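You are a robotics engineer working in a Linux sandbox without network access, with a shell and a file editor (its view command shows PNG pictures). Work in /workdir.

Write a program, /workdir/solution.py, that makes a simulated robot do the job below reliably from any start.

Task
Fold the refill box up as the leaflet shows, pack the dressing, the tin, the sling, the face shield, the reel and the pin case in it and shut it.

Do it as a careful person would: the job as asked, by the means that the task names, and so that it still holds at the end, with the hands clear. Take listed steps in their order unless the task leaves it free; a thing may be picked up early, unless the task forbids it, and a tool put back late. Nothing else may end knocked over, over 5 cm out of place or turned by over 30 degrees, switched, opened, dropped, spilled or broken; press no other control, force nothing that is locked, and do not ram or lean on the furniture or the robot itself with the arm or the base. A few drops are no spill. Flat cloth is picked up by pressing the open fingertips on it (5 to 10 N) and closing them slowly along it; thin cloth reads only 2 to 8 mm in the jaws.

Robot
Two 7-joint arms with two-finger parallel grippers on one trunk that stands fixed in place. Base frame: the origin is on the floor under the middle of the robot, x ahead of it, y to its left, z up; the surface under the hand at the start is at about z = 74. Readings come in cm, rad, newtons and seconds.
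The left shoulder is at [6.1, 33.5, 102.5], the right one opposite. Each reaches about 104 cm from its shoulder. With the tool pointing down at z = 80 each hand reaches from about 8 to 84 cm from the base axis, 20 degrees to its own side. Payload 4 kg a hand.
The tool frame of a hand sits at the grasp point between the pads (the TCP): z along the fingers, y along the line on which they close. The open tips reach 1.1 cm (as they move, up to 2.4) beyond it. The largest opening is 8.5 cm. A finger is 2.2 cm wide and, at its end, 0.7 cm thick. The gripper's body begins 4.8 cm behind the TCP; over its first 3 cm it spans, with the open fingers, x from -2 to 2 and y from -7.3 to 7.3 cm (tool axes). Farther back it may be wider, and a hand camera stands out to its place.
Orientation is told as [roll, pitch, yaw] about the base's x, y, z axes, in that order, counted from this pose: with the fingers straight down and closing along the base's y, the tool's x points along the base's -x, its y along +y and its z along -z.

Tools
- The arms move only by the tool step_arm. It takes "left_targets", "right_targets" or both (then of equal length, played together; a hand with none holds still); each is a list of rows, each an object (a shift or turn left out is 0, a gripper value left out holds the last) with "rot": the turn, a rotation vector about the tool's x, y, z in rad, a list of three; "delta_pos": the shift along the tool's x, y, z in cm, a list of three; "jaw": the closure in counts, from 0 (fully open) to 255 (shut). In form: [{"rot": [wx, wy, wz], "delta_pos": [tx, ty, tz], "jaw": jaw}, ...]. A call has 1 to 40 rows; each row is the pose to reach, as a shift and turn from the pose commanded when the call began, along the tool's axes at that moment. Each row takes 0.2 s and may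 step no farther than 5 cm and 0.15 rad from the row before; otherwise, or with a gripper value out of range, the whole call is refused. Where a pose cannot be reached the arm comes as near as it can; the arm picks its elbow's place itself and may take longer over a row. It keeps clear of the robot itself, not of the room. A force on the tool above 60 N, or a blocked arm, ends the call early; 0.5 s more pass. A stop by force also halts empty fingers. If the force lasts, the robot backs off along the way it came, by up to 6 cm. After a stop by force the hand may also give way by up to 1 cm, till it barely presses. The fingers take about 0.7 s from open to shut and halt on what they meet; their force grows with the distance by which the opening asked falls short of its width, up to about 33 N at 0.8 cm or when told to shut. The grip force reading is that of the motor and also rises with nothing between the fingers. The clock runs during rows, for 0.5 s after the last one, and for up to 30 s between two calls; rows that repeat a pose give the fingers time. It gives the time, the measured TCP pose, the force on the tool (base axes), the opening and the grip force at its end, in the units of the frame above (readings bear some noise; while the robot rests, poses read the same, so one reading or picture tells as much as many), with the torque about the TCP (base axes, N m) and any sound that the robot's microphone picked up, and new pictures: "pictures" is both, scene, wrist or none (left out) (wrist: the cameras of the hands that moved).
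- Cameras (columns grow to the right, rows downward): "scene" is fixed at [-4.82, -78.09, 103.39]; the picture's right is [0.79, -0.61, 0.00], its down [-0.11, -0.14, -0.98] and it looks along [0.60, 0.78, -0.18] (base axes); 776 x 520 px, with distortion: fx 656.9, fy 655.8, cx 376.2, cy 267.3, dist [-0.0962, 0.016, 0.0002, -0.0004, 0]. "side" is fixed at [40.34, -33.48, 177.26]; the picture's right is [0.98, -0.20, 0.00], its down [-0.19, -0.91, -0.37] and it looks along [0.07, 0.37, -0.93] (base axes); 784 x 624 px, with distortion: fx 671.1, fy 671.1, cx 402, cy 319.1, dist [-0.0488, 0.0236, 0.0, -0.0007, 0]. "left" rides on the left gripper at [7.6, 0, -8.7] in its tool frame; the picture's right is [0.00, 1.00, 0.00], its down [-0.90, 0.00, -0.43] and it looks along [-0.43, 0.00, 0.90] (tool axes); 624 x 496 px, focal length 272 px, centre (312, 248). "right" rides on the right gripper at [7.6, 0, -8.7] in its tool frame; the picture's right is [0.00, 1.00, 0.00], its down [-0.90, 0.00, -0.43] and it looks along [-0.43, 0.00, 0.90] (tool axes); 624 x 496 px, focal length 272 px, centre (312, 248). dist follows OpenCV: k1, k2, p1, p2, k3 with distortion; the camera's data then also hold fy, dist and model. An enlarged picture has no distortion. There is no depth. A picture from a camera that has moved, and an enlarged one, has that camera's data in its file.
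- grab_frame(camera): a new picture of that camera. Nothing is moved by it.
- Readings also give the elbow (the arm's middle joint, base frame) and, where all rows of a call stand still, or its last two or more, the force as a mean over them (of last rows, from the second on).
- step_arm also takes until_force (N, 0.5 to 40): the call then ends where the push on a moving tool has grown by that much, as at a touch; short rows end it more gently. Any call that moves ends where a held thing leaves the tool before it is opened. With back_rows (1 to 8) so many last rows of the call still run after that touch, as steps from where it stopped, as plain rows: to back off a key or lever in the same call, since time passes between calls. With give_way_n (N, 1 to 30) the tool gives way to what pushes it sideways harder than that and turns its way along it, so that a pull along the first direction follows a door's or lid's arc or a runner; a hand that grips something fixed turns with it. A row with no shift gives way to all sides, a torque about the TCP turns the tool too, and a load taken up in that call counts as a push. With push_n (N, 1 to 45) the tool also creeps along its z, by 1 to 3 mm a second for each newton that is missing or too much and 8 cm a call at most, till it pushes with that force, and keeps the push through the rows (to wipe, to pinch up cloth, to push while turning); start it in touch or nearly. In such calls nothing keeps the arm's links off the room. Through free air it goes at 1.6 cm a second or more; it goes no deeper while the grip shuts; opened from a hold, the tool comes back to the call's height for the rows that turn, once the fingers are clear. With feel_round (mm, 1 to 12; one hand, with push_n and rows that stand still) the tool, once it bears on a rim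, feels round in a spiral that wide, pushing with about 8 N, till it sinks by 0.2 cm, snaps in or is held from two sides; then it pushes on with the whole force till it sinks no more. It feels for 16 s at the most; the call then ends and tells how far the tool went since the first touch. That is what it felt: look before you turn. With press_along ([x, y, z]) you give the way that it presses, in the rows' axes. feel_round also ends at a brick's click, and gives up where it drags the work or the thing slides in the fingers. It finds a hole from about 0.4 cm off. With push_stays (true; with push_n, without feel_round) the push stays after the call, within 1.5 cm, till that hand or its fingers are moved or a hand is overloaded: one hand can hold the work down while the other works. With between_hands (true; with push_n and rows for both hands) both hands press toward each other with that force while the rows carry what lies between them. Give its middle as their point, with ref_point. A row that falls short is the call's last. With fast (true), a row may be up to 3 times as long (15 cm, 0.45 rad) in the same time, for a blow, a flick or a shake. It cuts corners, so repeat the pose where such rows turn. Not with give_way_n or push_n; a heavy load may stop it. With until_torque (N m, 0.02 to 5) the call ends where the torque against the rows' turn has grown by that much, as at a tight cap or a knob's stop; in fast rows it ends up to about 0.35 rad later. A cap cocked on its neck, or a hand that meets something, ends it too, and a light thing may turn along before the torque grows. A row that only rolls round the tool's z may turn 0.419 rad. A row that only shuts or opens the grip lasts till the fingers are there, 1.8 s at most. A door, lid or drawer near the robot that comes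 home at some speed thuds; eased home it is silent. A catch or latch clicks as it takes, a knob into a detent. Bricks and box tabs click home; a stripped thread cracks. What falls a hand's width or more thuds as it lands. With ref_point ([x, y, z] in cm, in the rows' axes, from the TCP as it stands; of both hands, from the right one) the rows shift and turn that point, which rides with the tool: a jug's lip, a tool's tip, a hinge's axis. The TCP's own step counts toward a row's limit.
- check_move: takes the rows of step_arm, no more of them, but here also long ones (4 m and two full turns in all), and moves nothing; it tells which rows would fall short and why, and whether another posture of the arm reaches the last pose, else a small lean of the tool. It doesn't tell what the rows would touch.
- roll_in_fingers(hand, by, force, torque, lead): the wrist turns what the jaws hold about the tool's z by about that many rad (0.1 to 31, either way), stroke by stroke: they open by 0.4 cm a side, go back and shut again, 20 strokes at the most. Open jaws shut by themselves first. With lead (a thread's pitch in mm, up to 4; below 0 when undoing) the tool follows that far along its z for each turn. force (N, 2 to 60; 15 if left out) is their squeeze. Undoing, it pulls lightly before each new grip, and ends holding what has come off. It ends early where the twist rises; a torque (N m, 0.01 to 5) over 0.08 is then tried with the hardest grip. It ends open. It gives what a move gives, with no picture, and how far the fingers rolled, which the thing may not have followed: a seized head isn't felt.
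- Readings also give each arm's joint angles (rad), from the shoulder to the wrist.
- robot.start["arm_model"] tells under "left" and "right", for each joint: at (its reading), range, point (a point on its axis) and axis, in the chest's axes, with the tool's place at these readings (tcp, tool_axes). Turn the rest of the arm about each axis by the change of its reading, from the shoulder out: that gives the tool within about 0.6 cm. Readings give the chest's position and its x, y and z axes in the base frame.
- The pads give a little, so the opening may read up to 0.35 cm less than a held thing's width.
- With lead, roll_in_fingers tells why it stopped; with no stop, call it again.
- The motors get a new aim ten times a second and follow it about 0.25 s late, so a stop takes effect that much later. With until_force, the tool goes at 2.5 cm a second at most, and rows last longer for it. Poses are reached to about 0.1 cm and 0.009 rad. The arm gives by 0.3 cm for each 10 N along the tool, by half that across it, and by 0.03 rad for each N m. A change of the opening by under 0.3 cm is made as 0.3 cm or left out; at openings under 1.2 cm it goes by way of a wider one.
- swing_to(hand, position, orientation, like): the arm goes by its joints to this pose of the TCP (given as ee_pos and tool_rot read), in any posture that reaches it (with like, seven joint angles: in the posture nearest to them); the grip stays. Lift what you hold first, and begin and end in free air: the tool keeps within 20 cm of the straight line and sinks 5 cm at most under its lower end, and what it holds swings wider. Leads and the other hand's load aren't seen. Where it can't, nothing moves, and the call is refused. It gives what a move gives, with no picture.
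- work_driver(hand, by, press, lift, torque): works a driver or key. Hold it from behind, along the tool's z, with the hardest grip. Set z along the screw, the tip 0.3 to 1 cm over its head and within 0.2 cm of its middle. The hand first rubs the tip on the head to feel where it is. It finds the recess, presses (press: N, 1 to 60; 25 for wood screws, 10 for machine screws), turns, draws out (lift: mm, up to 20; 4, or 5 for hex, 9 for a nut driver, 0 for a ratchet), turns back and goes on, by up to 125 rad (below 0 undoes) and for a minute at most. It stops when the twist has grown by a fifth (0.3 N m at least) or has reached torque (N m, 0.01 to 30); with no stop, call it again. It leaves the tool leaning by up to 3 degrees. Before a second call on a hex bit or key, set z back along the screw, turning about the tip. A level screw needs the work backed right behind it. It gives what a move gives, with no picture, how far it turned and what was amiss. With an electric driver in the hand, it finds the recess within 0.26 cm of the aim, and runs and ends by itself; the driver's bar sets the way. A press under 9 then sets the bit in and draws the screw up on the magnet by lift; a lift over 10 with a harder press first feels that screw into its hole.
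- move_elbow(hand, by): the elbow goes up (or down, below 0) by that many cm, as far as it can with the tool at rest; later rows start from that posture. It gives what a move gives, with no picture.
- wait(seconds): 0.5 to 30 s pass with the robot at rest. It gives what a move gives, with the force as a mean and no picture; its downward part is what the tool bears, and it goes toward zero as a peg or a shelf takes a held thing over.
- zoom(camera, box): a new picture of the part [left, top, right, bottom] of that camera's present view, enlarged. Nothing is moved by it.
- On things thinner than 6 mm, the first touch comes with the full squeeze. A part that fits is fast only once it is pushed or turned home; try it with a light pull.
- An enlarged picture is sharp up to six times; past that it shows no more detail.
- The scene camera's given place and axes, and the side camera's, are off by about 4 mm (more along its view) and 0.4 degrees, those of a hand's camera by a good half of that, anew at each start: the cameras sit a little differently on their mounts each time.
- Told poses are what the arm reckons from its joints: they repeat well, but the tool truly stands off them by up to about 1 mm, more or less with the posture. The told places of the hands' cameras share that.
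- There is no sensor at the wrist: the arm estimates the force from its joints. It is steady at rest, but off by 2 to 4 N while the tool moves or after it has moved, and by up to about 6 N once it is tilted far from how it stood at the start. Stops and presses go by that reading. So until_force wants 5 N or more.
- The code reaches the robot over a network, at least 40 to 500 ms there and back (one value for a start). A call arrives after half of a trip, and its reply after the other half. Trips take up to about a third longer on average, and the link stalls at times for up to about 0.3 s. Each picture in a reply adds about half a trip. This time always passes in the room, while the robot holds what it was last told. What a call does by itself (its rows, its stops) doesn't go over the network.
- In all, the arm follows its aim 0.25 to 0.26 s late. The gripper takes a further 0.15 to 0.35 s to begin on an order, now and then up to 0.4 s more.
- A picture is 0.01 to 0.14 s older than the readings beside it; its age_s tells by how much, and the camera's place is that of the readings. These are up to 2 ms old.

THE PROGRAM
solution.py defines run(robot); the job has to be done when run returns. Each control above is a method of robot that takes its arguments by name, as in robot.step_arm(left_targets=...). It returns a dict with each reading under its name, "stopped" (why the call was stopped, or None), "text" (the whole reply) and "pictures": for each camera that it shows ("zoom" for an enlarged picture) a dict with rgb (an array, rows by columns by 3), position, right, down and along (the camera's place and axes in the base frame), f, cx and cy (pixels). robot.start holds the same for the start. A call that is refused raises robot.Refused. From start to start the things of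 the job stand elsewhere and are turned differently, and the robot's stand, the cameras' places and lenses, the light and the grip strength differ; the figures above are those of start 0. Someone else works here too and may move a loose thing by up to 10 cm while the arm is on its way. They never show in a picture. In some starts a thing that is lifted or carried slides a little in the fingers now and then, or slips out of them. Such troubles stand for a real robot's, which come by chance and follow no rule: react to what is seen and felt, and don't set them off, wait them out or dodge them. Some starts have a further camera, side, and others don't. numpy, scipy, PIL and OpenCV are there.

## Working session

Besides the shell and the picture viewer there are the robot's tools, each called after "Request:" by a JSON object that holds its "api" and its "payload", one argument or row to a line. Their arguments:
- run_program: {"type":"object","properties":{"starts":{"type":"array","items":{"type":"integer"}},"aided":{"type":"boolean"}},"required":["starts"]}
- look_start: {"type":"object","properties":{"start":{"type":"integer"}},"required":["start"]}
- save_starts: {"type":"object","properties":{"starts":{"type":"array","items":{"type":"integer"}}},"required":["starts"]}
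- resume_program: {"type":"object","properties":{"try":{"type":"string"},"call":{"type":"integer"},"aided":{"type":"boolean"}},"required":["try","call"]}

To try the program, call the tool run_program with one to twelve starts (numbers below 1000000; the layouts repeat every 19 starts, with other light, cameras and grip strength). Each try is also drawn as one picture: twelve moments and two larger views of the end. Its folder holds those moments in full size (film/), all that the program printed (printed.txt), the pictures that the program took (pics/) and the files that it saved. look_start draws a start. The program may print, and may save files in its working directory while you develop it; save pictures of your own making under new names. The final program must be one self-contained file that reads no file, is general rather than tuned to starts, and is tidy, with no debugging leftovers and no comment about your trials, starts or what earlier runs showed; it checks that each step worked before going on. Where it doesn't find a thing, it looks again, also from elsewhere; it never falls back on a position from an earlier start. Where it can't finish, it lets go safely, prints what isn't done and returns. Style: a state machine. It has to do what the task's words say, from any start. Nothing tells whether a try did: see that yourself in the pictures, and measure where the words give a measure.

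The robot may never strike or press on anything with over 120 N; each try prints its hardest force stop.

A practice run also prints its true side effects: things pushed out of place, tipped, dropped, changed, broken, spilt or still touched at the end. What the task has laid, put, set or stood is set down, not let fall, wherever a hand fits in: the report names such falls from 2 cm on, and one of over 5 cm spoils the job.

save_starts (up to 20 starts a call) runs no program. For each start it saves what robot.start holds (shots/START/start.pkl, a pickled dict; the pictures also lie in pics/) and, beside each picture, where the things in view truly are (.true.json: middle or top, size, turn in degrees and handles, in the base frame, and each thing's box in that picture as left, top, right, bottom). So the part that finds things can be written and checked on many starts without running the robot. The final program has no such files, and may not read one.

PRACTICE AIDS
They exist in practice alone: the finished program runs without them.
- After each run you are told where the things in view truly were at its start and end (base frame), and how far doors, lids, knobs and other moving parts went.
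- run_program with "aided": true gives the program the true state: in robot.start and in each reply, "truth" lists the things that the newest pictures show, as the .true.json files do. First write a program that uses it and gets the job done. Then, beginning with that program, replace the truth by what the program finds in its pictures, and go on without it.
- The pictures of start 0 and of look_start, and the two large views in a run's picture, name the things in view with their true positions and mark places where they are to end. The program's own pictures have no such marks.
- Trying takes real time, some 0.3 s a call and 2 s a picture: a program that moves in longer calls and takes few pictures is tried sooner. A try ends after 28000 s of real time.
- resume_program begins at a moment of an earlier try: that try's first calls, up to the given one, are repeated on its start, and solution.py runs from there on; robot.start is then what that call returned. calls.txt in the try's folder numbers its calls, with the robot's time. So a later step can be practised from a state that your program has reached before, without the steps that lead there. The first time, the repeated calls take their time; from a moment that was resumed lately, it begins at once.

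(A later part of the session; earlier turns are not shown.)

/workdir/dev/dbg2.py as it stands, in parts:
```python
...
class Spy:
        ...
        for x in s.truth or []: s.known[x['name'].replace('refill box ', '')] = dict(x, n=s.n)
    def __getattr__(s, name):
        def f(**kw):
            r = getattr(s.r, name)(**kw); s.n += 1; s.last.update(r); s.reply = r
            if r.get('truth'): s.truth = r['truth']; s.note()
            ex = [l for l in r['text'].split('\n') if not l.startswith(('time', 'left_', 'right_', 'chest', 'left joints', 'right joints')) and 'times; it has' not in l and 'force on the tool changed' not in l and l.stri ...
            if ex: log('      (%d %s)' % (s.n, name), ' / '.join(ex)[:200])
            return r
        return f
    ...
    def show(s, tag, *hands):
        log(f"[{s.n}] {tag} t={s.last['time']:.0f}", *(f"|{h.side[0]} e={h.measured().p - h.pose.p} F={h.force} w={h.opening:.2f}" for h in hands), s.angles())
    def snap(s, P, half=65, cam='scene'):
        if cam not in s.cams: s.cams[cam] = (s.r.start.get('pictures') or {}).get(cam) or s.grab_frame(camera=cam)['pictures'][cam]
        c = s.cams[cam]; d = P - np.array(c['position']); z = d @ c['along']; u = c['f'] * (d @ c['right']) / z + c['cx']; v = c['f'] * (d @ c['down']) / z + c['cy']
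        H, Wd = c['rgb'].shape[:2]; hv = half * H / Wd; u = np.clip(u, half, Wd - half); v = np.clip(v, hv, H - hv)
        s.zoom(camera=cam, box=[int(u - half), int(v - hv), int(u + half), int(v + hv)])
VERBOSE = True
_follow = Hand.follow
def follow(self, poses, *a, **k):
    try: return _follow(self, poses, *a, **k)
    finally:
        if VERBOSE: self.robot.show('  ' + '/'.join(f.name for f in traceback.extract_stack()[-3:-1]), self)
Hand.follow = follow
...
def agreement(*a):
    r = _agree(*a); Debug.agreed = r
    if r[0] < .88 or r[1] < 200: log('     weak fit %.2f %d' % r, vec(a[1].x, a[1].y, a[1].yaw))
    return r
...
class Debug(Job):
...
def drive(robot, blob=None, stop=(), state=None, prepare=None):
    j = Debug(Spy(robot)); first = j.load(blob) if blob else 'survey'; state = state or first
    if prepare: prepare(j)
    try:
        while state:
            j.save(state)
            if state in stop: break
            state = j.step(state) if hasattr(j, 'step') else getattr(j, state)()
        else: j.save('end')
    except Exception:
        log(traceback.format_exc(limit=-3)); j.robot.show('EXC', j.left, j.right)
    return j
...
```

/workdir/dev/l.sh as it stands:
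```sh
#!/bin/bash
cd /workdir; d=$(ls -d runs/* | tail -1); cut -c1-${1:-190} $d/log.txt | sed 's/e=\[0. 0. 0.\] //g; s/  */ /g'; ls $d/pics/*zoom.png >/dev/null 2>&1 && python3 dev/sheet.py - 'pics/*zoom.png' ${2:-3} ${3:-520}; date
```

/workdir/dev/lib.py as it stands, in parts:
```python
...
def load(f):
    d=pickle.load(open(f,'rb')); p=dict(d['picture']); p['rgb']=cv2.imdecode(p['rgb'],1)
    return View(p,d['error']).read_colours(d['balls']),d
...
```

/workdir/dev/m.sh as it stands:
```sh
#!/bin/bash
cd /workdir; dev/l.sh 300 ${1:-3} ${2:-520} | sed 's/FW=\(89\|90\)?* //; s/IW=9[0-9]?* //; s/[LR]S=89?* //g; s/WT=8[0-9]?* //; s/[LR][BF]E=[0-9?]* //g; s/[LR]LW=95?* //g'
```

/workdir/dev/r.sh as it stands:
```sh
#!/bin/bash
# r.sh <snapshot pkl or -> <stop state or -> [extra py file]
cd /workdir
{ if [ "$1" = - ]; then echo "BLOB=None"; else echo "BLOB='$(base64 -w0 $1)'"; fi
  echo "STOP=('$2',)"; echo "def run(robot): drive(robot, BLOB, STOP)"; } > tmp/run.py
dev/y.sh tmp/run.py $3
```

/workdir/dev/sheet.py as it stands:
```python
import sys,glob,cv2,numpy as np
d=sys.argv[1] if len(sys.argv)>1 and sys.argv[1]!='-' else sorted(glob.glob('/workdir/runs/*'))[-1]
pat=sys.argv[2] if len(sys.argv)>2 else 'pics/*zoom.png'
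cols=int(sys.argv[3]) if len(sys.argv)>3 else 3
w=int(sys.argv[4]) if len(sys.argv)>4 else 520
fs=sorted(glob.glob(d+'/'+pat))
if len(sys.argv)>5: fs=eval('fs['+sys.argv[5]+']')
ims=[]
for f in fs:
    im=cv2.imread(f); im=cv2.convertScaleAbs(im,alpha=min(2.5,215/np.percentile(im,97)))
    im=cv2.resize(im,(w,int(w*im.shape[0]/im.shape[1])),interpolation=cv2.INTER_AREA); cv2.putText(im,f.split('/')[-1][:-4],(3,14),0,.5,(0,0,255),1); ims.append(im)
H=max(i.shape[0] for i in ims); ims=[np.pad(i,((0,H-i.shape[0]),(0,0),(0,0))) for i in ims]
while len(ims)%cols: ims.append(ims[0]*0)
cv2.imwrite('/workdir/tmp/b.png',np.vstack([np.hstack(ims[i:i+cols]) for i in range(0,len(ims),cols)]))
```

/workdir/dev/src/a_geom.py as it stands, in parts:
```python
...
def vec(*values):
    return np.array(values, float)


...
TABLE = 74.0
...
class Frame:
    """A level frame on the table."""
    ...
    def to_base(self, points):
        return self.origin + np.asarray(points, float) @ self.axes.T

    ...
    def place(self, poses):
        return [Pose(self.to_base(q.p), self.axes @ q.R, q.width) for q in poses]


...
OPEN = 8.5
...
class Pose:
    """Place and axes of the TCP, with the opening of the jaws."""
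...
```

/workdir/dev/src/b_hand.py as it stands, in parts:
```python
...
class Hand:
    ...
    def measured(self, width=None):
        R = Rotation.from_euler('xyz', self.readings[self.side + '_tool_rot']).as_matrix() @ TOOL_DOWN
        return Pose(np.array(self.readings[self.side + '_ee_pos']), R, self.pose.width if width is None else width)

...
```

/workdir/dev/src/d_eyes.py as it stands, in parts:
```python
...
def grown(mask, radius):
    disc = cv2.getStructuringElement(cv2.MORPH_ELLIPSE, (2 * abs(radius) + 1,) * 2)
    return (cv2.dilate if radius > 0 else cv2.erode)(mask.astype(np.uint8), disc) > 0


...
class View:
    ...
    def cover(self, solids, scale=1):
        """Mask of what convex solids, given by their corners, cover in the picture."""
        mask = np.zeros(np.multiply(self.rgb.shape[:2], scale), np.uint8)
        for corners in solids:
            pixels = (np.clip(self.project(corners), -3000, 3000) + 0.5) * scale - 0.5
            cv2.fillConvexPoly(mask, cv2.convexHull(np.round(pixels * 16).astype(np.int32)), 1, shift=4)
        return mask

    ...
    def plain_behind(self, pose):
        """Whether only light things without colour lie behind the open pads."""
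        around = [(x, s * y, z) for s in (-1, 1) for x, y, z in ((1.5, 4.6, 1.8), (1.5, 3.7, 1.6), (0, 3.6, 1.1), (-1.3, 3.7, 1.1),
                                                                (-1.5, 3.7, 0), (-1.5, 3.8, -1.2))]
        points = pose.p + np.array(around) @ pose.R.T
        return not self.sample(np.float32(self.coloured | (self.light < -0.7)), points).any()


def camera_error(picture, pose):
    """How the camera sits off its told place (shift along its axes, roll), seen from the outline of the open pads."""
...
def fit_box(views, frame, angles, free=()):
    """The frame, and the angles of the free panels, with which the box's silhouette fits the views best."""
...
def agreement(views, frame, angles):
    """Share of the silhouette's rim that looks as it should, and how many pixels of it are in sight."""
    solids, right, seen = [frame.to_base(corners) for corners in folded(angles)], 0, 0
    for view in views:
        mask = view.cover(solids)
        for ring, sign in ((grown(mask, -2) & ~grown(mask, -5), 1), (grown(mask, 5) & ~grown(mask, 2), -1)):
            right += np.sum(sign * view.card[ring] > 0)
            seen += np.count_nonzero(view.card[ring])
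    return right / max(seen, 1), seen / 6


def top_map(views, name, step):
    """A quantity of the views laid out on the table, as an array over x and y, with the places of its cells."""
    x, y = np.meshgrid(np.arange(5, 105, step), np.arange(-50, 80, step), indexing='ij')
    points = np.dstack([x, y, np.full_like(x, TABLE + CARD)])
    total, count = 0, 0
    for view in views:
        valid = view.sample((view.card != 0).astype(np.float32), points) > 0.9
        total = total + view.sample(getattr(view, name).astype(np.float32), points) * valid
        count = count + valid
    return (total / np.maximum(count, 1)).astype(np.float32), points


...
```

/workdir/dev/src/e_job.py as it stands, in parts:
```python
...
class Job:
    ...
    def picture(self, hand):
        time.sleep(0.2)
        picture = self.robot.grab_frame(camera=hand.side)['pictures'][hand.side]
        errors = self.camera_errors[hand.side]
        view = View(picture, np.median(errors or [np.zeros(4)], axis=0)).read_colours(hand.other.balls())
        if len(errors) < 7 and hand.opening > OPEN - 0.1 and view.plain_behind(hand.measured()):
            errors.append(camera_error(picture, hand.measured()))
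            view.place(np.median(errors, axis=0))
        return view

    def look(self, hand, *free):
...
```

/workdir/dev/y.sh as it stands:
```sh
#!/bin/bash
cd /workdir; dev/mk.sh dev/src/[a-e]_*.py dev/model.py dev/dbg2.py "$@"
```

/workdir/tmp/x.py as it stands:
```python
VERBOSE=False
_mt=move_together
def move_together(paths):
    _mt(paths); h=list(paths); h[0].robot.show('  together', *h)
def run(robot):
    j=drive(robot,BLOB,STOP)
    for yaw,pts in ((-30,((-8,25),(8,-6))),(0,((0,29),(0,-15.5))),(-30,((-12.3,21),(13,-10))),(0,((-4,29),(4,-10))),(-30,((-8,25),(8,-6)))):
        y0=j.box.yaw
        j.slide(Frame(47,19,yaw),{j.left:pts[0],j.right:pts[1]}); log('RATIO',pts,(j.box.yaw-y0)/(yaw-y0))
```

View /workdir/tmp/a.png

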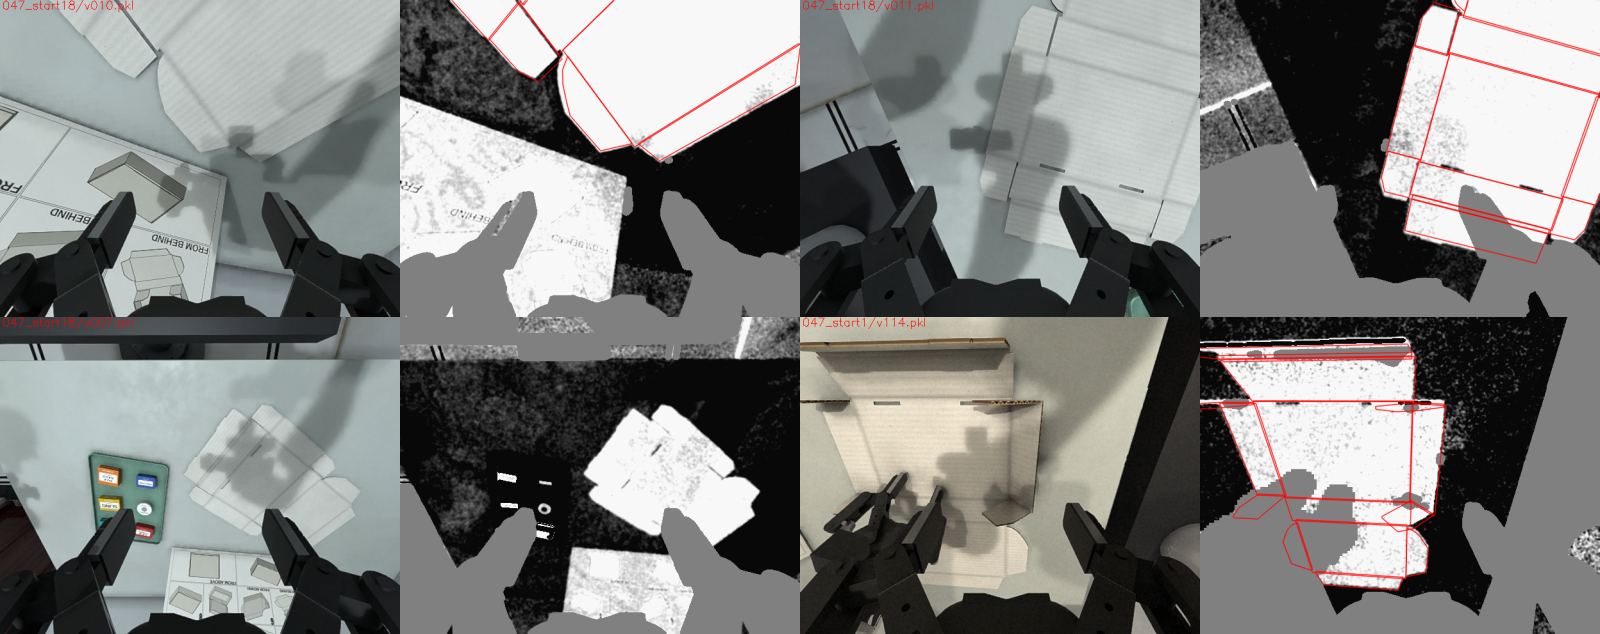

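```bash
cd /workdir; cat > tmp/c.py <<'EOF'
exec(open('/workdir/dev/lib.py').read())
for f in sorted(glob.glob(sys.argv[1])):
    v,d=load(f); p=dict(d['picture']); p['rgb']=v.rgb; pose=Pose(**d['pose'][1])
    t=d['known']['refill box']; b=Frame(*t['centre'][:2],t['yaw'])
    e=camera_error(p,pose)
    out=[]
    for err in (np.zeros(4),d['error'],e):
        v.place(err); fr=fit_box([v],b,d['angles'])[0]; out.append('%s %.2f'%(vec(fr.x-b.x,fr.y-b.y,fr.yaw-b.yaw),agreement([v],fr,d['angles'])[0]))
    print(f[5:],d['side'][0],int(v.plain_behind(pose)),'used',d['error'],'this',e,'|',' | '.join(out))
EOF
python3 tmp/c.py 'runs/047_start18/v*.pkl';python3 tmp/c.py 'runs/042_start18/v*.pkl'; python3 tmp/c.py 'runs/047_start1/v0[0-5]*.pkl'
```

```text
047_start18/v004.pkl l 1 used [0. 0. 0. 0.] this [-0.03 -0.34  0.57 -0.16] | [0.23 0.3  0.  ] 0.93 | [0.23 0.3  0.  ] 0.93 | [ 0.08 -0.1   0.25] 1.00
047_start18/v007.pkl l 0 used [0. 0. 0. 0.] this [-0.02 -0.34  0.57 -0.13] | [0.3  0.25 0.  ] 0.98 | [0.3  0.25 0.  ] 0.98 | [ 0.1  -0.05  0.12] 1.00
047_start18/v010.pkl l 0 used [0. 0. 0. 0.] this [-0.01 -0.33  0.56 -0.08] | [ 0.5   0.4  -0.44] 0.85 | [ 0.5   0.4  -0.44] 0.85 | [ 0.05  0.15 -0.75] 0.99
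047_start18/v011.pkl r 0 used [0. 0. 0. 0.] this [0.1  0.12 0.4  0.19] | [-0.05 -0.1   0.  ] 1.00 | [-0.05 -0.1   0.  ] 1.00 | [-0.02 -0.27 -0.25] 0.94
042_start18/v003.pkl l 1 used [0. 0. 0. 0.] this [-0.01 -0.35  0.6  -0.11] | [-0.05  0.15  0.12] 0.98 | [-0.05  0.15  0.12] 0.98 | [-0.15 -0.2   0.12] 0.98
042_start18/v005.pkl l 0 used [0. 0. 0. 0.] this [ 0.01 -0.39  0.55 -0.01] | [0.18 0.1  0.12] 1.00 | [0.18 0.1  0.12] 1.00 | [-0.08 -0.15  0.  ] 1.00
047_start1/v004.pkl l 0 used [-0.19 -0.02 -0.09 -0.14] this [-0.19 -0.02 -0.09 -0.14] | [ 0.1   0.27 -0.38] 1.00 | [ 0.1   0.   -0.19] 1.00 | [ 0.1   0.   -0.19] 1.00
047_start1/v007.pkl l 1 used [-0.21 -0.04 -0.09 -0.09] this [-0.24 -0.05 -0.1  -0.03] | [ 0.08  0.32 -0.31] 1.00 | [ 0.    0.1  -0.31] 1.00 | [ 0.    0.08 -0.25] 1.00
047_start1/v010.pkl l 1 used [-0.22 -0.04 -0.1  -0.03] this [-0.22 -0.04 -0.13  0.  ] | [0.12 0.15 0.06] 0.99 | [ 0.1  -0.08  0.12] 0.98 | [ 0.08 -0.08  0.12] 0.98
047_start1/v011.pkl r 1 used [-0.16  0.05  0.17 -0.08] this [-0.16  0.05  0.17 -0.08] | [-0.3   0.17 -0.38] 0.96 | [-0.05  0.1  -0.25] 0.96 | [-0.05  0.1  -0.25] 0.96
047_start1/v018.pkl l 1 used [-0.23 -0.04 -0.11 -0.02] this [-0.24 -0.04 -0.12  0.02] | [0.23 0.15 0.38] 1.00 | [ 0.2  -0.07  0.38] 1.00 | [ 0.2  -0.1   0.38] 1.00
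047_start1/v019.pkl r 1 used [-0.18  0.06  0.17 -0.05] this [-0.2   0.06  0.17 -0.02] | [-0.15  0.1  -0.25] 0.99 | [ 0.02 -0.12 -0.25] 0.99 | [ 0.05 -0.12 -0.25] 0.99
047_start1/v022.pkl l 1 used [-0.24 -0.04 -0.12 -0.03] this [-0.24 -0.03 -0.16 -0.1 ] | [ 0.05  0.15 -0.25] 1.00 | [-0.03 -0.05 -0.38] 1.00 | [ 0.   -0.07 -0.25] 0.99
047_start1/v023.pkl r 1 used [-0.16  0.05  0.17 -0.08] this [-0.15  0.03  0.16 -0.09] | [-0.12 -0.1  -0.12] 0.98 | [ 0.08 -0.07 -0.19] 0.98 | [ 0.  -0.1  0. ] 0.98
047_start1/v030.pkl l 1 used [-0.24 -0.04 -0.13 -0.02] this [-0.24 -0.05 -0.16 -0.  ] | [ 0.15  0.2  -0.62] 1.00 | [ 0.07  0.   -0.75] 1.00 | [ 0.07  0.   -0.69] 1.00
047_start1/v031.pkl r 1 used [-0.18  0.06  0.17 -0.05] this [-0.22  0.07  0.18 -0.01] | [-0.08 -0.1  -0.38] 0.99 | [ 0.1  -0.05 -0.25] 0.98 | [ 0.15 -0.1  -0.38] 0.98
047_start1/v034.pkl r 1 used [-0.2   0.06  0.17 -0.03] this [-0.28  0.07  0.19 -0.03] | [ 0.38 -0.2  -0.38] 0.99 | [ 0.12 -0.2  -0.5 ] 0.98 | [ 0.03 -0.2  -0.56] 0.97
047_start1/v039.pkl l 1 used [-0.24 -0.04 -0.13 -0.03] this [-0.22  0.03 -0.14 -0.07] | [ 0.    0.2  -0.69] 0.97 | [-0.05 -0.1  -0.44] 0.97 | [ 0.   -0.07 -0.5 ] 0.98
047_start1/v047.pkl l 0 used [-0.24 -0.04 -0.13 -0.03] this [-0.2  -0.06 -0.24 -0.02] | [0.05 0.27 0.12] 0.98 | [-0.02  0.03  0.19] 1.00 | [-0.05  0.05  0.19] 1.00
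047_start1/v049.pkl l 0 used [-0.24 -0.04 -0.13 -0.03] this [-0.26 -0.03 -0.17 -0.05] | [0.08 0.07 0.12] 0.98 | [ 0.02 -0.12  0.12] 0.98 | [ 0.02 -0.15  0.12] 0.98
047_start1/v057.pkl l 1 used [-0.24 -0.04 -0.13 -0.03] this [-0.26 -0.04 -0.12 -0.03] | [0.08 0.18 0.  ] 0.96 | [ 0.02 -0.05 -0.06] 0.98 | [ 0.02 -0.08 -0.06] 0.98
047_start1/v059.pkl l 0 used [-0.24 -0.04 -0.13 -0.03] this [-0.14 -0.12 -0.02  0.93] | [0.18 0.15 0.25] 0.99 | [ 0.12 -0.05  0.25] 1.00 | [-0.1  -0.03 -0.75] 0.98
```

```bash
cd /workdir; python3 - <<'EOF'
s=open('dev/src/e_job.py').read()
old=s[s.index("        if len(errors) < 7"):s.index("        return view\n")]
new='''        if len(errors) < 7 and hand.opening > OPEN - 0.1:
            error = camera_error(picture, hand.measured())
            view.place(error)
            if view.plain_behind(hand.measured()):
                errors.append(error)
            view.place(np.median(errors or [np.zeros(4)], axis=0))
'''
s=s.replace(old,new)
open('dev/src/e_job.py','w').write(s)
s=open('dev/src/d_eyes.py').read()
old=s[s.index("        mask = view.cover(solids)\n"):s.index("def top_map")]
new='''        mask, skip = view.cover(solids), round(90 / max(view.position[2] - TABLE, 15))
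        for sign in (1, -1):
            ring = grown(mask, -sign * skip) ^ grown(mask, -sign * (skip + 3))
            right += np.sum(sign * view.card[ring] > 0)
            seen += np.count_nonzero(view.card[ring])
    return right / max(seen, 1), seen / 6


'''
open('dev/src/d_eyes.py','w').write(s.replace(old,new))
s=open('dev/dbg2.py').read()
s=s.replace("        if VERBOSE: self.robot.show(","        if SNAP and VERBOSE and SNAP[0](self): self.robot.snap(Debug.job.box.to_base(SNAP[1]), SNAP[2])\n        if VERBOSE: self.robot.show(").replace("VERBOSE = True\n","VERBOSE = True; SNAP = None\n").replace("    if prepare: prepare(j)\n","    Debug.job = j\n    if prepare: prepare(j)\n")
s=s.replace("def __getattr__(s, name):\n","def __getattr__(s, name):\n")
open('dev/dbg2.py','w').write(s)
EOF
echo "SNAP=(lambda h: h.side=='right', vec(-3,-6,4), 80)" > tmp/x.py; dev/r.sh runs/047_start1/s114.pkl - tmp/x.py
```

```text
(no output)
```

Request:
{"api": "resume_program", "payload": {
  "try": "047_start1",
  "call": 114,
  "aided": true
}}

```text
start 1: the program ran to its end; ended at 313 s after 51 calls; force stops 0; side effects: rf right side is still touched; rf is still touched; picture: runs/048_start1/film.png
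truly, at the start (base frame, cm): refill box middle [38.1, 17.8, 74.1], turned -86.0 degrees; dressing middle [53.8, -25.0, 75.3], turned -60.0 degrees; refill box inside top [38.3, 17.8, 74.3], turned -86.0 degrees; tin middle [49.4, -16.8, 75.3], turned -67.0 degrees; sling middle [46.2, -29.1, 75.4], turned -57.0 degrees; face shield middle [38.7, -33.2, 75.3], turned -65.0 degrees; reel middle [41.8, -20.8, 75.2], turned -64.0 degrees; pin case middle [34.2, -24.9, 75.2], turned -61.0 degrees; refill box right lid wing middle [58.9, 7.0, 74.1], turned to 0.0 degrees (shut 90.0, open 0.0); refill box right back ear middle [49.0, 5.4, 74.1], turned to 0.0 degrees (shut 90.0, open 0.0); refill box lid middle [57.8, 19.1, 74.1], turned to 0.0 degrees (shut 90.0, open 0.0); refill box back wall middle [48.2, 18.5, 74.1], turned to -0.0 degrees (shut 90.0, open 0.0); refill box right side middle [38.9, 4.7, 74.1], turned to 0.0 degrees (shut 90.0, open 0.0); refill box lid flap middle [67.0, 19.6, 74.1], turned to 0.0 degrees (shut 90.0, open 0.0); refill tray middle [44.0, -25.0, 74.6], turned -62.0 degrees; refill box left lid wing middle [57.4, 31.1, 74.1], turned to 0.0 degrees (shut 90.0, open 0.0)
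truly, at the end (base frame, cm): refill box middle [44.2, 18.2, 74.1], turned -2.0 degrees; dressing middle [53.8, -25.0, 75.3], turned -60.0 degrees; refill box inside top [44.2, 18.4, 74.3], turned -2.0 degrees; tin middle [49.4, -16.8, 75.3], turned -67.0 degrees; sling middle [46.2, -29.1, 75.4], turned -57.0 degrees; face shield middle [38.7, -33.2, 75.3], turned -65.0 degrees; reel middle [41.8, -20.8, 75.2], turned -64.0 degrees; pin case middle [34.2, -24.9, 75.2], turned -61.0 degrees; refill box right side middle [55.5, 17.7, 76.6], turned to 76.7 degrees (shut 90.0, open 0.0); refill box right back ear middle [53.1, 25.2, 77.2], turned to 89.3 degrees (shut 90.0, open 0.0); refill box right front ear middle [52.3, 10.5, 77.2], turned to 89.0 degrees (shut 90.0, open 0.0); refill box inner wall middle [43.8, 7.6, 80.4], turned to 66.5 degrees (shut 90.0, open 0.0); refill box back wall middle [44.7, 28.3, 74.2], turned to 0.1 degrees (shut 90.0, open 0.0); refill box front wall middle [43.9, 8.8, 75.9], turned to 46.5 degrees (shut 90.0, open 0.0); refill box wall top middle [43.8, 6.9, 78.0], turned to -0.4 degrees (shut 90.0, open 0.0); refill box left front ear middle [33.6, 11.3, 78.0], turned to 89.7 degrees (shut 90.0, open 0.0)
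truly, parts that move: refill box right lid wing turns from 90 (shut) to 0 (open) degrees: 0 at the start, 0 to 0 on the way, 0 at the end; refill box right back ear turns from 90 (shut) to 0 (open) degrees: 0 at the start, 0 to 172 on the way, 89.3 at the end; refill box lid turns from 90 (shut) to 0 (open) degrees: 0 at the start, -0.1 to 0 on the way, -0 at the end; refill box back wall turns from 90 (shut) to 0 (open) degrees: -0 at the start, -0 to 0.1 on the way, 0.1 at the end; refill box right side turns from 90 (shut) to 0 (open) degrees: 0 at the start, 0 to 92 on the way, 76.7 at the end; refill box lid flap turns from 90 (shut) to 0 (open) degrees: 0 at the start, 0 to 0.1 on the way, 0.1 at the end; refill box left lid wing turns from 90 (shut) to 0 (open) degrees: 0 at the start, -0.3 to 0.2 on the way, 0.2 at the end; refill box left back ear turns from 90 (shut) to 0 (open) degrees: 0 at the start, 0 to 172 on the way, 89.4 at the end
```

```bash
cd /workdir; dev/l.sh 220 4 400 | sed 's/[LR][BF]E=\(88\|89\|90\) //g'
```

```text
[114] STATE erect t=230 FW=31 IW=54 LS=46 WT=11 box=47.2,16.9,-1
 (115 step_arm) stopped in row 2 (left hand): the held thing left the tool; the commanded pose is now the measured one
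[116] let_go/release t=233 |l e=[-0.03 0.04 0.07] F=[0.5 1.5 0. ] w=4.99 FW=31 LS=46 box=47.1,16.8,-1
[117] travel/travel t=236 |l e=[-0.01 0.01 -0.11] F=[-0.2 0.1 0.4] w=8.47 FW=31 IW=54 LS=46 WT=11 box=47.1,16.8,-1
[120] travel/travel t=240 |r e=[-0.06 0. -0.02] F=[ 0.1 1.4 -0.2] w=8.47 FW=31 IW=54 LS=46 WT=11 box=47.1,16.8,-1
[121] LOOK [47.15 16.7 -1.19] err [ 0.05 -0.1 -0.19] 1.00 1262
[123] erect/hold t=244 |r e=[-0.07 -0.03 -0.02] F=[-0.7 -0.2 -0.1] w=4.99 FW=31 IW=54 LS=46 WT=11 box=47.1,16.8,-1
[125] feel/shift t=247 |r F=[ 1.4 0.4 -0.1] w=4.99 FW=31 IW=54 LFE=87 LS=46 WT=11 box=47.1,16.8,-1
[127] hold/bear t=249 |r F=[-0.4 -1.6 34.2] w=5.28 FW=31 IW=54 LFE=85 LS=46 WT=11 box=47.1,16.8,-1
[128] travel/travel t=254 |l e=[-0.1 -0.04 -0.14] F=[0.2 0. 1.1] w=8.47 FW=31 IW=54 LFE=85 LS=46 WT=11 box=47.1,16.8,-1
[129] LOOK [47.07 16.57 -1.12] err [-0.03 -0.23 -0.12] 0.96 847
[130] raise_panel/lift t=256 |l e=[ 0.01 -0.02 -0.15] F=[-0.9 0.6 -0.2] w=8.47 FW=31 LFE=85 LS=46 WT=11 box=47.1,16.8,-1
[131] feel/shift t=258 |l F=[-0.7 -0.4 0.9] w=8.47 FW=31 LFE=85 LS=46 WT=11 box=47.1,16.8,-1
[132] raise_panel/lift t=260 |l e=[0.83 0.07 0.29] F=[13. 0.5 -0.9] w=8.56 FW=31 LFE=85 LS=46 RS=5 WT=11 box=47.1,16.9,-1
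[133] raise_panel/lift t=261 |l e=[0.58 0.11 0.27] F=[8.7 1.2 3.7] w=8.56 FW=31 LFE=85 LS=46 RS=44 WT=11 box=47.1,16.9,-1
[134] raise_side/raise_panel t=263 |l e=[ 0.01 -0.06 -0.04] F=[-0.7 -0.8 1.4] w=8.47 FW=31 LFE=85 LS=46 RS=18 WT=11 box=47.1,16.9,-1
[135] raise_side/raise_panel t=266 |l e=[ 0.42 0.04 -0.1 ] F=[ 7.4 -0.6 -4.4] w=8.52 FW=31 LFE=85 LS=46 RS=92 box=47.0,16.9,-1
[136] drive/erect t=268 |l e=[ 0.1 -0.04 0.15] F=[ 2. -1.2 5.3] w=8.08 FW=31 LFE=85 LS=46 RS=86 box=47.0,16.9,-1
[137] feel/shift t=270 |l F=[1.6 1.7 4. ] w=8.08 FW=31 LFE=85 LS=46 RS=88 box=47.0,16.9,-1
[138] erect/bear t=272 |l F=[ 6.2 -0.3 20.3] w=8.47 FW=31 LFE=85 LS=46 RS=92 box=47.0,16.9,-1
 (139 step_arm) stopped in row 2 (right hand): the held thing left the tool; the commanded pose is now the measured one
[141] let_go/release t=275 |r e=[-0.07 0.04 0.01] F=[-4.5 0.7 -3. ] w=4.99 FW=31 LFE=85 LS=46 RS=92 box=46.5,17.0,-1
[143] travel/travel t=282 |r e=[0.09 0. 0.02] F=[-0.9 0. -1.1] w=8.47 FW=31 LFE=85 LS=46 RS=92 WT=11 box=46.4,17.0,-1
[145] drive/erect t=285 |r e=[-0.9 -0.1 0.17] F=[-18. -6.6 4.7] w=8.52 FW=35 LFE=85 LS=72 RS=92 WT=13 box=47.4,16.3,8
[147] drive/erect t=288 |r e=[-1.09 -0.82 -0.1 ] F=[-23.2 -18.8 5.6] w=8.56 LFE=91 LS=74 RS=92 WT=3 box=47.7,17.2,6
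[149] drive/erect t=292 |r e=[ 0.13 -0.08 -0.02] F=[-2.4 -2.3 -3.9] w=8.52 FW=82 IW=42 LS=46 RS=92 WT=-1 box=46.3,17.5,2
[151] drive/erect t=294 |r e=[-0.15 -0.38 -0.3 ] F=[-6.6 -5.2 -1.4] w=5.40 FW=62 IW=71 RS=92 WT=-4 box=46.0,17.9,-1
[153] drive/erect t=297 |r e=[-0.25 -0.14 0.16] F=[-8.3 -3.7 2.5] w=5.04 FW=64 IW=82 LS=46 RS=92 WT=-3 box=46.0,18.0,-1
[155] drive/erect t=300 |r e=[-0.21 0.01 0.82] F=[-7.6 -4.3 14.7] w=5.04 FW=66 IW=84 LFE=101 LS=47 RS=92 WT=4 box=46.0,18.0,-1
[157] drive/erect t=302 |r e=[-0.19 -0.02 1.09] F=[-6.1 -9.8 18.4] w=5.08 FW=64 IW=99 LFE=117 LS=46 RS=92 WT=8 box=46.0,18.0,-1
[159] drive/erect t=305 |r e=[-0.15 0.11 0.68] F=[-6.2 -4.7 12. ] w=5.33 FW=66 IW=114 LFE=122 LS=45 RS=92 WT=7 box=46.0,18.0,-1
[161] drive/erect t=308 |r e=[-0.1 0.89 0.7 ] F=[-2.3 11.7 7.8] w=5.28 FW=65 IW=115 LFE=121 LS=45 RS=92 WT=6 box=45.9,17.6,0
[163] drive/erect t=310 |r e=[-0.11 0.25 -0.14] F=[-3.3 3.3 0.7] w=5.08 FW=63 IW=114 LFE=119 LS=44 RS=92 WT=6 box=45.9,17.6,0
[165] drive/erect t=312 |r e=[ 0.29 -0.08 -0.02] F=[-0.2 2. -2.1] w=8.52 FW=46 IW=66 RS=77 box=44.2,18.2,-2
Traceback (most recent call last):
 File "solution.py", line 1080, in drive
 state = j.step(state) if hasattr(j, 'step') else getattr(j, state)()
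 ~~~~~~~~~~~~~~~~~^^
 File "solution.py", line 984, in erect
 raise Trouble('the tabs have not clicked')
<run_path>.Trouble: the tabs have not clicked

[165] EXC t=312 |l e=[-0.78 0.34 -1.38] F=[-1.8 1.6 25.2] w=8.47 |r e=[ 0.29 -0.08 -0.02] F=[-0.2 2. -2.1] w=8.52 FW=46 IW=66 RS=77 box=44.2,18.2,-2
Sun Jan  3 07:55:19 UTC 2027
```

View /workdir/tmp/b.png

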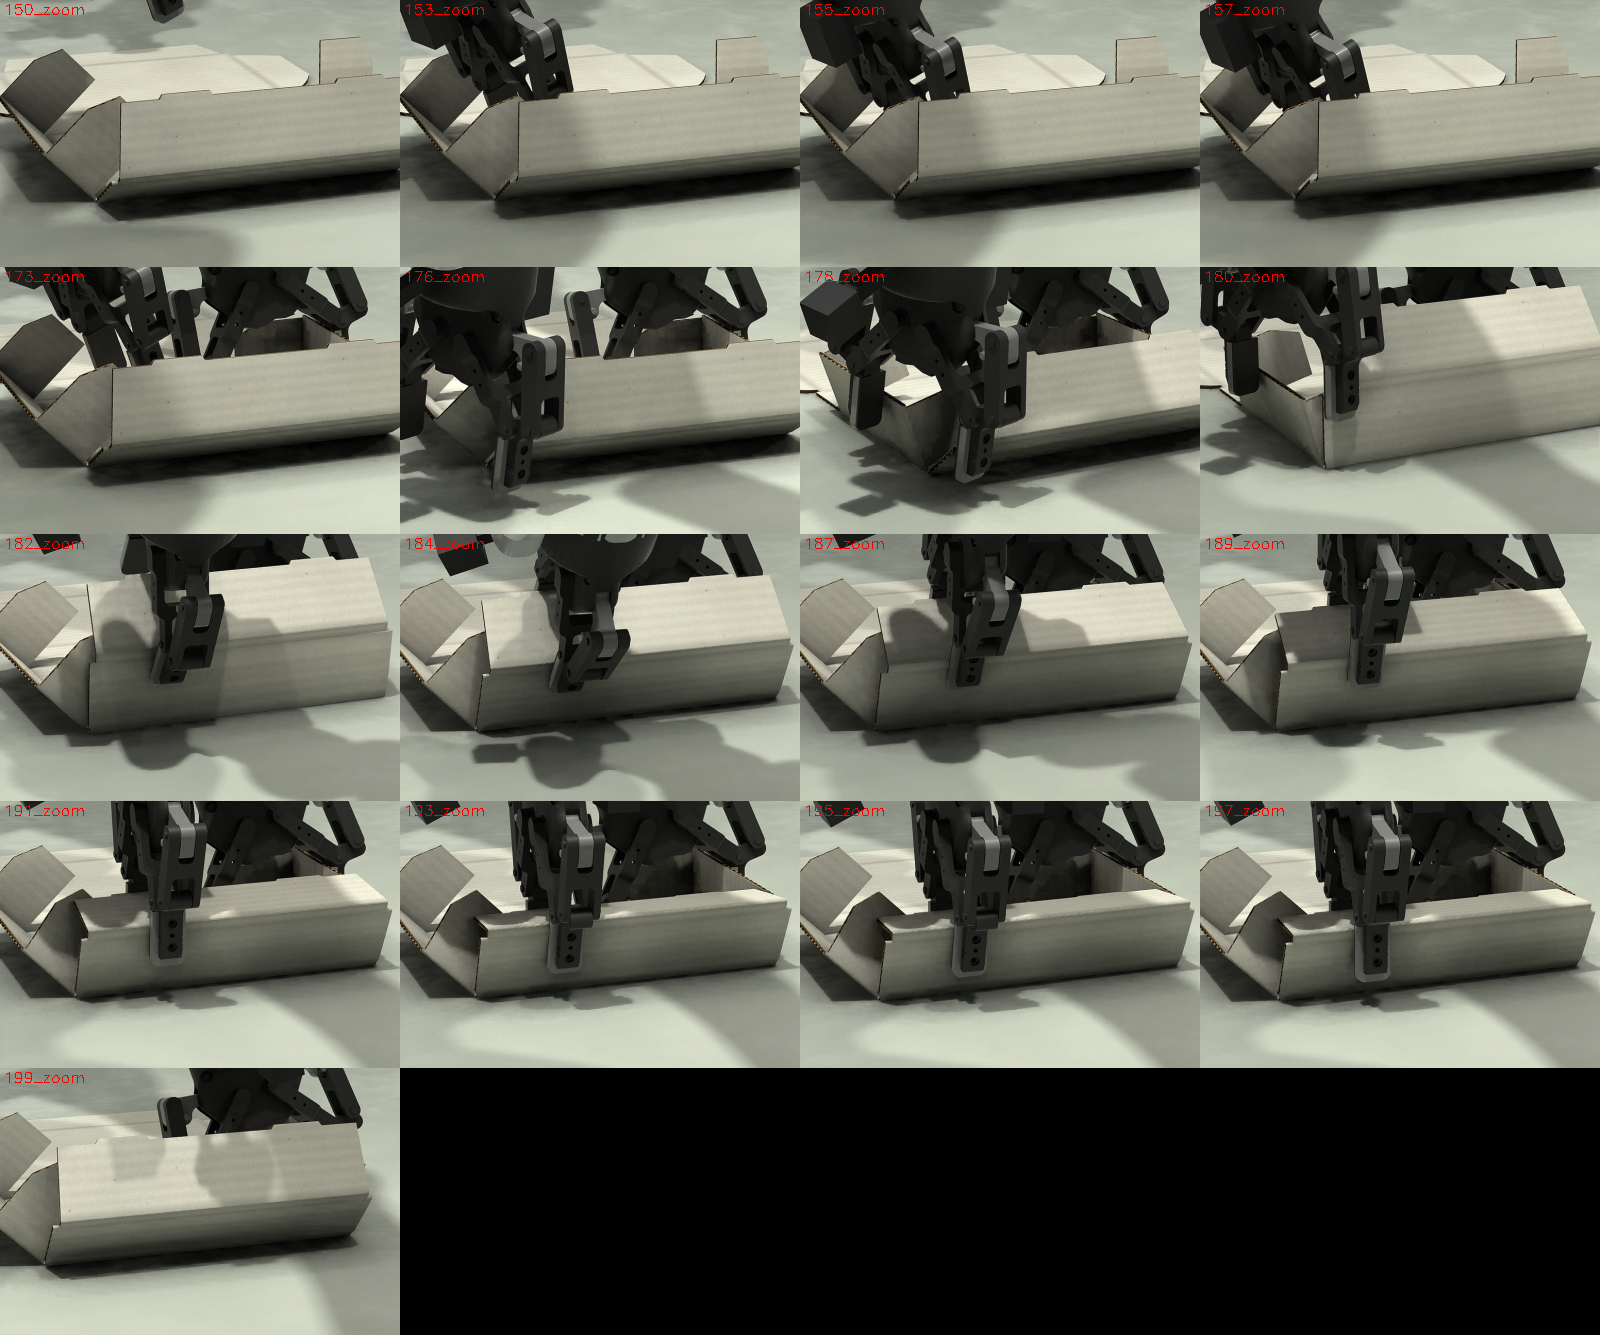

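```bash
cd /workdir; grep -h -B6 -A1 "p3" runs/020*/log.txt | cut -c1-150 | sed 's/[LR][BF]E=[0-9?]* //g'; for r in 021 022 023 024; do echo == $r; cut -c1-190 runs/${r}*/log.txt | sed 's/[LR][B]E=[0-9?]* //g' | tail -22; done
```

```text
[37]   first t=82 |r e=[ 0.06 -0.51  0.19] F=[-1.6 -9.   7.5] w=8.56 box=[51.7, 18.7, 74.1],0,0
[39]   over t=87 |r e=[ 0.04  0.03 -0.01] F=[-0.9 -0.4  2.9] w=5.04 box=[51.7, 18.7, 74.1],0,0
[40]   back t=88 box=[51.7, 18.7, 74.1],0,0
[41] lift: room=5.3 q=[ 0.55  0.94 -0.2   1.34  0.14  0.83 -0.75] t=91 |r e=[ 0.1   0.02 -0.01] F=[0.1 1.8 0.6] w=8.52 b
[43]   z0=0.14 pre=1.02 e=-0.10 f=11.8 t=94 |r e=[ 0.11 -0.92 -0.12] F=[ -0.9 -11.8   4.8] w=8.56 box=[51.7, 18.7, 74.1],
[44]   first t=96 |r e=[ 0.15 -0.73  0.31] F=[ -1.4 -11.6   9.8] w=8.56 IW=31 WT=23 box=[51.7, 18.7, 74.1],0,0
[46]   p3 t=102 |r e=[0.16 0.01 0.4 ] F=[-0.1 -0.6  7.4] w=4.08 IW=39 WT=142 box=[51.7, 18.7, 74.1],0,0
[47]   back t=104 IW=22 WT=78 box=[51.7, 18.7, 74.1],0,0
== 021
[1]  c t=180 |r e=[ 0.1   0.03 -0.11] F=[-1.1 -3.6 -0.1] w=8.52 FW=89 IW=21 LFE=95 LS=85 RFE=90 RS=92 WT=68 box=[51.9, 19.4, 74.1],-1,0
[2]  d0 t=182 |r e=[ 0.2   0.1  -0.02] F=[ 0.2 -2.7  1.1] w=4.84 FW=87 IW=21 LFE=93 LS=84 RFE=90 RS=92 WT=65 box=[51.8, 19.5, 74.1],-2,0
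[3]  d1 t=184 |r e=[0.23 0.27 0.22] F=[-0.9 -3.1  5.2] w=4.32 FW=90 IW=27 LFE=96 LS=85 RFE=90 RS=92 WT=67 box=[51.8, 19.5, 74.1],-2,0
[4]  d2 t=186 |r e=[0.23 0.22 0.43] F=[-0.9 -1.7  6. ] w=3.76 FW=89 IW=36 LFE=92 LS=88 RFE=90 RS=92 WT=82 box=[51.8, 19.5, 74.1],-2,0
[7]  d3 t=189 |r e=[0.25 0.25 0.53] F=[-1.5 -2.8 10.8] w=2.64 FW=88 IW=46 LFE=90 LS=90 RFE=90 RS=92 WT=98 box=[51.8, 19.5, 74.1],-2,0
[9]  d4 t=192 |r e=[0.25 0.32 0.4 ] F=[ 0.1 -0.4  6.9] w=2.00 FW=89 IW=61 LFE=90 LS=90 RFE=90 RS=92 WT=98 box=[51.8, 19.5, 74.1],-2,0
[11]  d5 t=194 |r e=[0.24 0.51 0.4 ] F=[-0.8  1.8  8.2] w=2.00 FW=89 IW=62 LFE=90 LS=90 RFE=90 RS=92 WT=97 box=[51.8, 19.5, 74.1],-2,0
[13]  d6 t=197 |r e=[0.23 0.63 0.4 ] F=[-0.3  3.4  6.9] w=1.96 FW=89 IW=62 LFE=90 LS=90 RFE=90 RS=92 WT=97 box=[51.8, 19.5, 74.1],-2,0
[15]  open t=199 |r e=[0.25 0.39 0.19] F=[-0.3  2.1  3.8] w=3.00 FW=89 IW=51 LFE=90 LS=90 RFE=90 RS=92 WT=97 box=[51.8, 19.5, 74.1],-1,0
[16]  up t=200 |r e=[ 0.13  0.18 -0.04] F=[0.2 0.4 0.8] w=2.96 FW=48 IW=31 LFE=94 LS=90? RFE=89 RS=92 WT=69 box=[51.7, 19.5, 74.1],-1,0
== 022
      (1 step_arm) stopped in row 4 (right hand): the held thing left the tool; the commanded pose is now the measured one
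== 023
      (1 step_arm) stopped in row 4 (right hand): the held thing left the tool; the commanded pose is now the measured one
[2]  d0 g=3 t=190 |r e=[0.13 0.08 0.1 ] F=[1.7 2.4 2.9] w=3.08 FW=88 IW=50 LFE=90 LS=90 RFE=90 RS=92 WT=98 box=[51.8, 19.5, 74.1],-2,0
[3]  d1 g=3 t=191 |r e=[0.14 0.09 0.3 ] F=[-1.3  0.8  5.6] w=2.76 FW=89 IW=58 LFE=90 LS=90 RFE=90 RS=92 WT=98 box=[51.8, 19.5, 74.1],-2,0
[4]  d2 g=7 t=193 |r e=[0.12 0.18 0.19] F=[0.1 3.6 3.5] w=2.60 FW=89 IW=61 LFE=90 LS=90 RFE=90 RS=92 WT=98 box=[51.8, 19.5, 74.1],-2,0
[5]  d3 g=13 t=195 |r e=[0.11 0.29 0.19] F=[1.4 5.9 3. ] w=2.52 FW=89 IW=62 LFE=90 LS=90 RFE=90 RS=92 WT=97 box=[51.7, 19.4, 74.1],-1,0
[6]  d4 g=23 t=197 |r e=[0.09 0.36 0.07] F=[1.8 6.  1.4] w=2.48 FW=89 IW=65 LFE=90 LS=90 RFE=90 RS=92 WT=95 box=[51.7, 19.4, 74.1],-1,0
[7]  d5 g=22 t=199 |r e=[ 0.09  0.3  -0.11] F=[ 2.7  7.2 -2. ] w=2.40 FW=89 IW=67 LFE=90 LS=90 RFE=90 RS=92 WT=93 box=[51.6, 19.2, 74.1],-1,0
[8]  d6 g=21 t=200 |r e=[ 0.09  0.26 -0.35] F=[ 3.3  7.5 -5. ] w=2.36 FW=89 IW=69 LFE=90 LS=89 RFE=90 RS=92 WT=92 box=[51.6, 19.1, 74.2],0,0
[9]  d7 g=21 t=202 |r e=[ 0.04  0.06 -0.54] F=[ 2.   4.9 -7.5] w=2.00 FW=89 IW=85 LFE=90 LS=89 RFE=90 RS=92 WT=81 box=[51.5, 19.0, 74.3],0,1
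[12]  open t=204 |r e=[-0.01  0.   -0.01] F=[-1.5  1.   0.8] w=3.04 FW=89 IW=87 LFE=90 LS=88 RFE=90 RS=92 WT=80 box=[51.5, 19.1, 74.1],0,0
[13]  up t=206 |r e=[ 0.    0.03 -0.18] F=[ 0.4 -0.2  1. ] w=3.04 FW=89 IW=87 LFE=90 LS=88? RFE=90 RS=92 WT=80 box=[51.5, 19.1, 74.1],0,0
== 024
[1]  d0 g=17 t=204 |r e=[0.23 0.14 0.1 ] F=[ 5.6  9.2 -8.4] w=1.80 FW=89 IW=90 LFE=90 LS=88 RFE=90 RS=92 WT=78 box=[51.4, 18.7, 74.7],0,2
[2]  d1 g=25 t=206 |r e=[0.16 0.07 0.16] F=[ 5.6  7.7 -8.8] w=1.68 FW=89 IW=94 LFE=90 LS=88 RFE=90 RS=92 WT=76 box=[51.3, 18.7, 74.7],0,2
[3]  d2 g=25 t=208 |r e=[ 0.16 -0.02  0.11] F=[ 6.8  8.1 -7.8] w=1.52 FW=89 IW=101 LFE=90 LS=88 RFE=90 RS=92 WT=72 box=[51.3, 18.6, 74.6],1,3
[4]  d3 g=24 t=210 |r e=[ 0.05 -0.1   0.29] F=[ 2.6  2.8 -2.1] w=1.40 FW=89 IW=102 LFE=90 LS=88 RFE=90 RS=92 WT=72 box=[51.2, 18.6, 74.5],0,2
[5]  d4 g=18 t=211 |r e=[-0.03 -0.15  0.39] F=[-0.2  0.3 -3.1] w=1.12 FW=90 IW=108 LFE=90 LS=88 RFE=90 RS=91 WT=70 box=[51.2, 18.7, 74.4],0,1
[6]  d5 g=23 t=213 |r e=[-0.08 -0.12  0.53] F=[-2.6 -2.  -1.4] w=0.92 FW=90 IW=106 LFE=90 LS=88 RFE=90 RS=90 WT=74 box=[51.2, 18.8, 74.2],0,0
      (9 step_arm) heard: click, click
[9]  open t=216 |r e=[-0.03 -0.08  0.57] F=[-1.   0.8  1.3] w=3.04 FW=90 IW=97 LFE=90 LS=89 RFE=90 RS=90 WT=82 box=[51.1, 18.9, 74.1],0,0
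[10]  up t=217 |r e=[0.   0.06 0.61] F=[0.4 0.5 1.3] w=3.04 FW=90 IW=97 LFE=90 LS=89? RFE=90 RS=90 WT=82 box=[51.1, 18.9, 74.1],0,0
[13]  free t=220 |l e=[-0.12  0.02 -0.14] F=[-0.9 -0.9  0.1] w=8.52 FW=90 IW=97 LFE=90 LS=89 RFE=90 RS=90 WT=82 box=[50.4, 19.2, 74.2],-1,0
```

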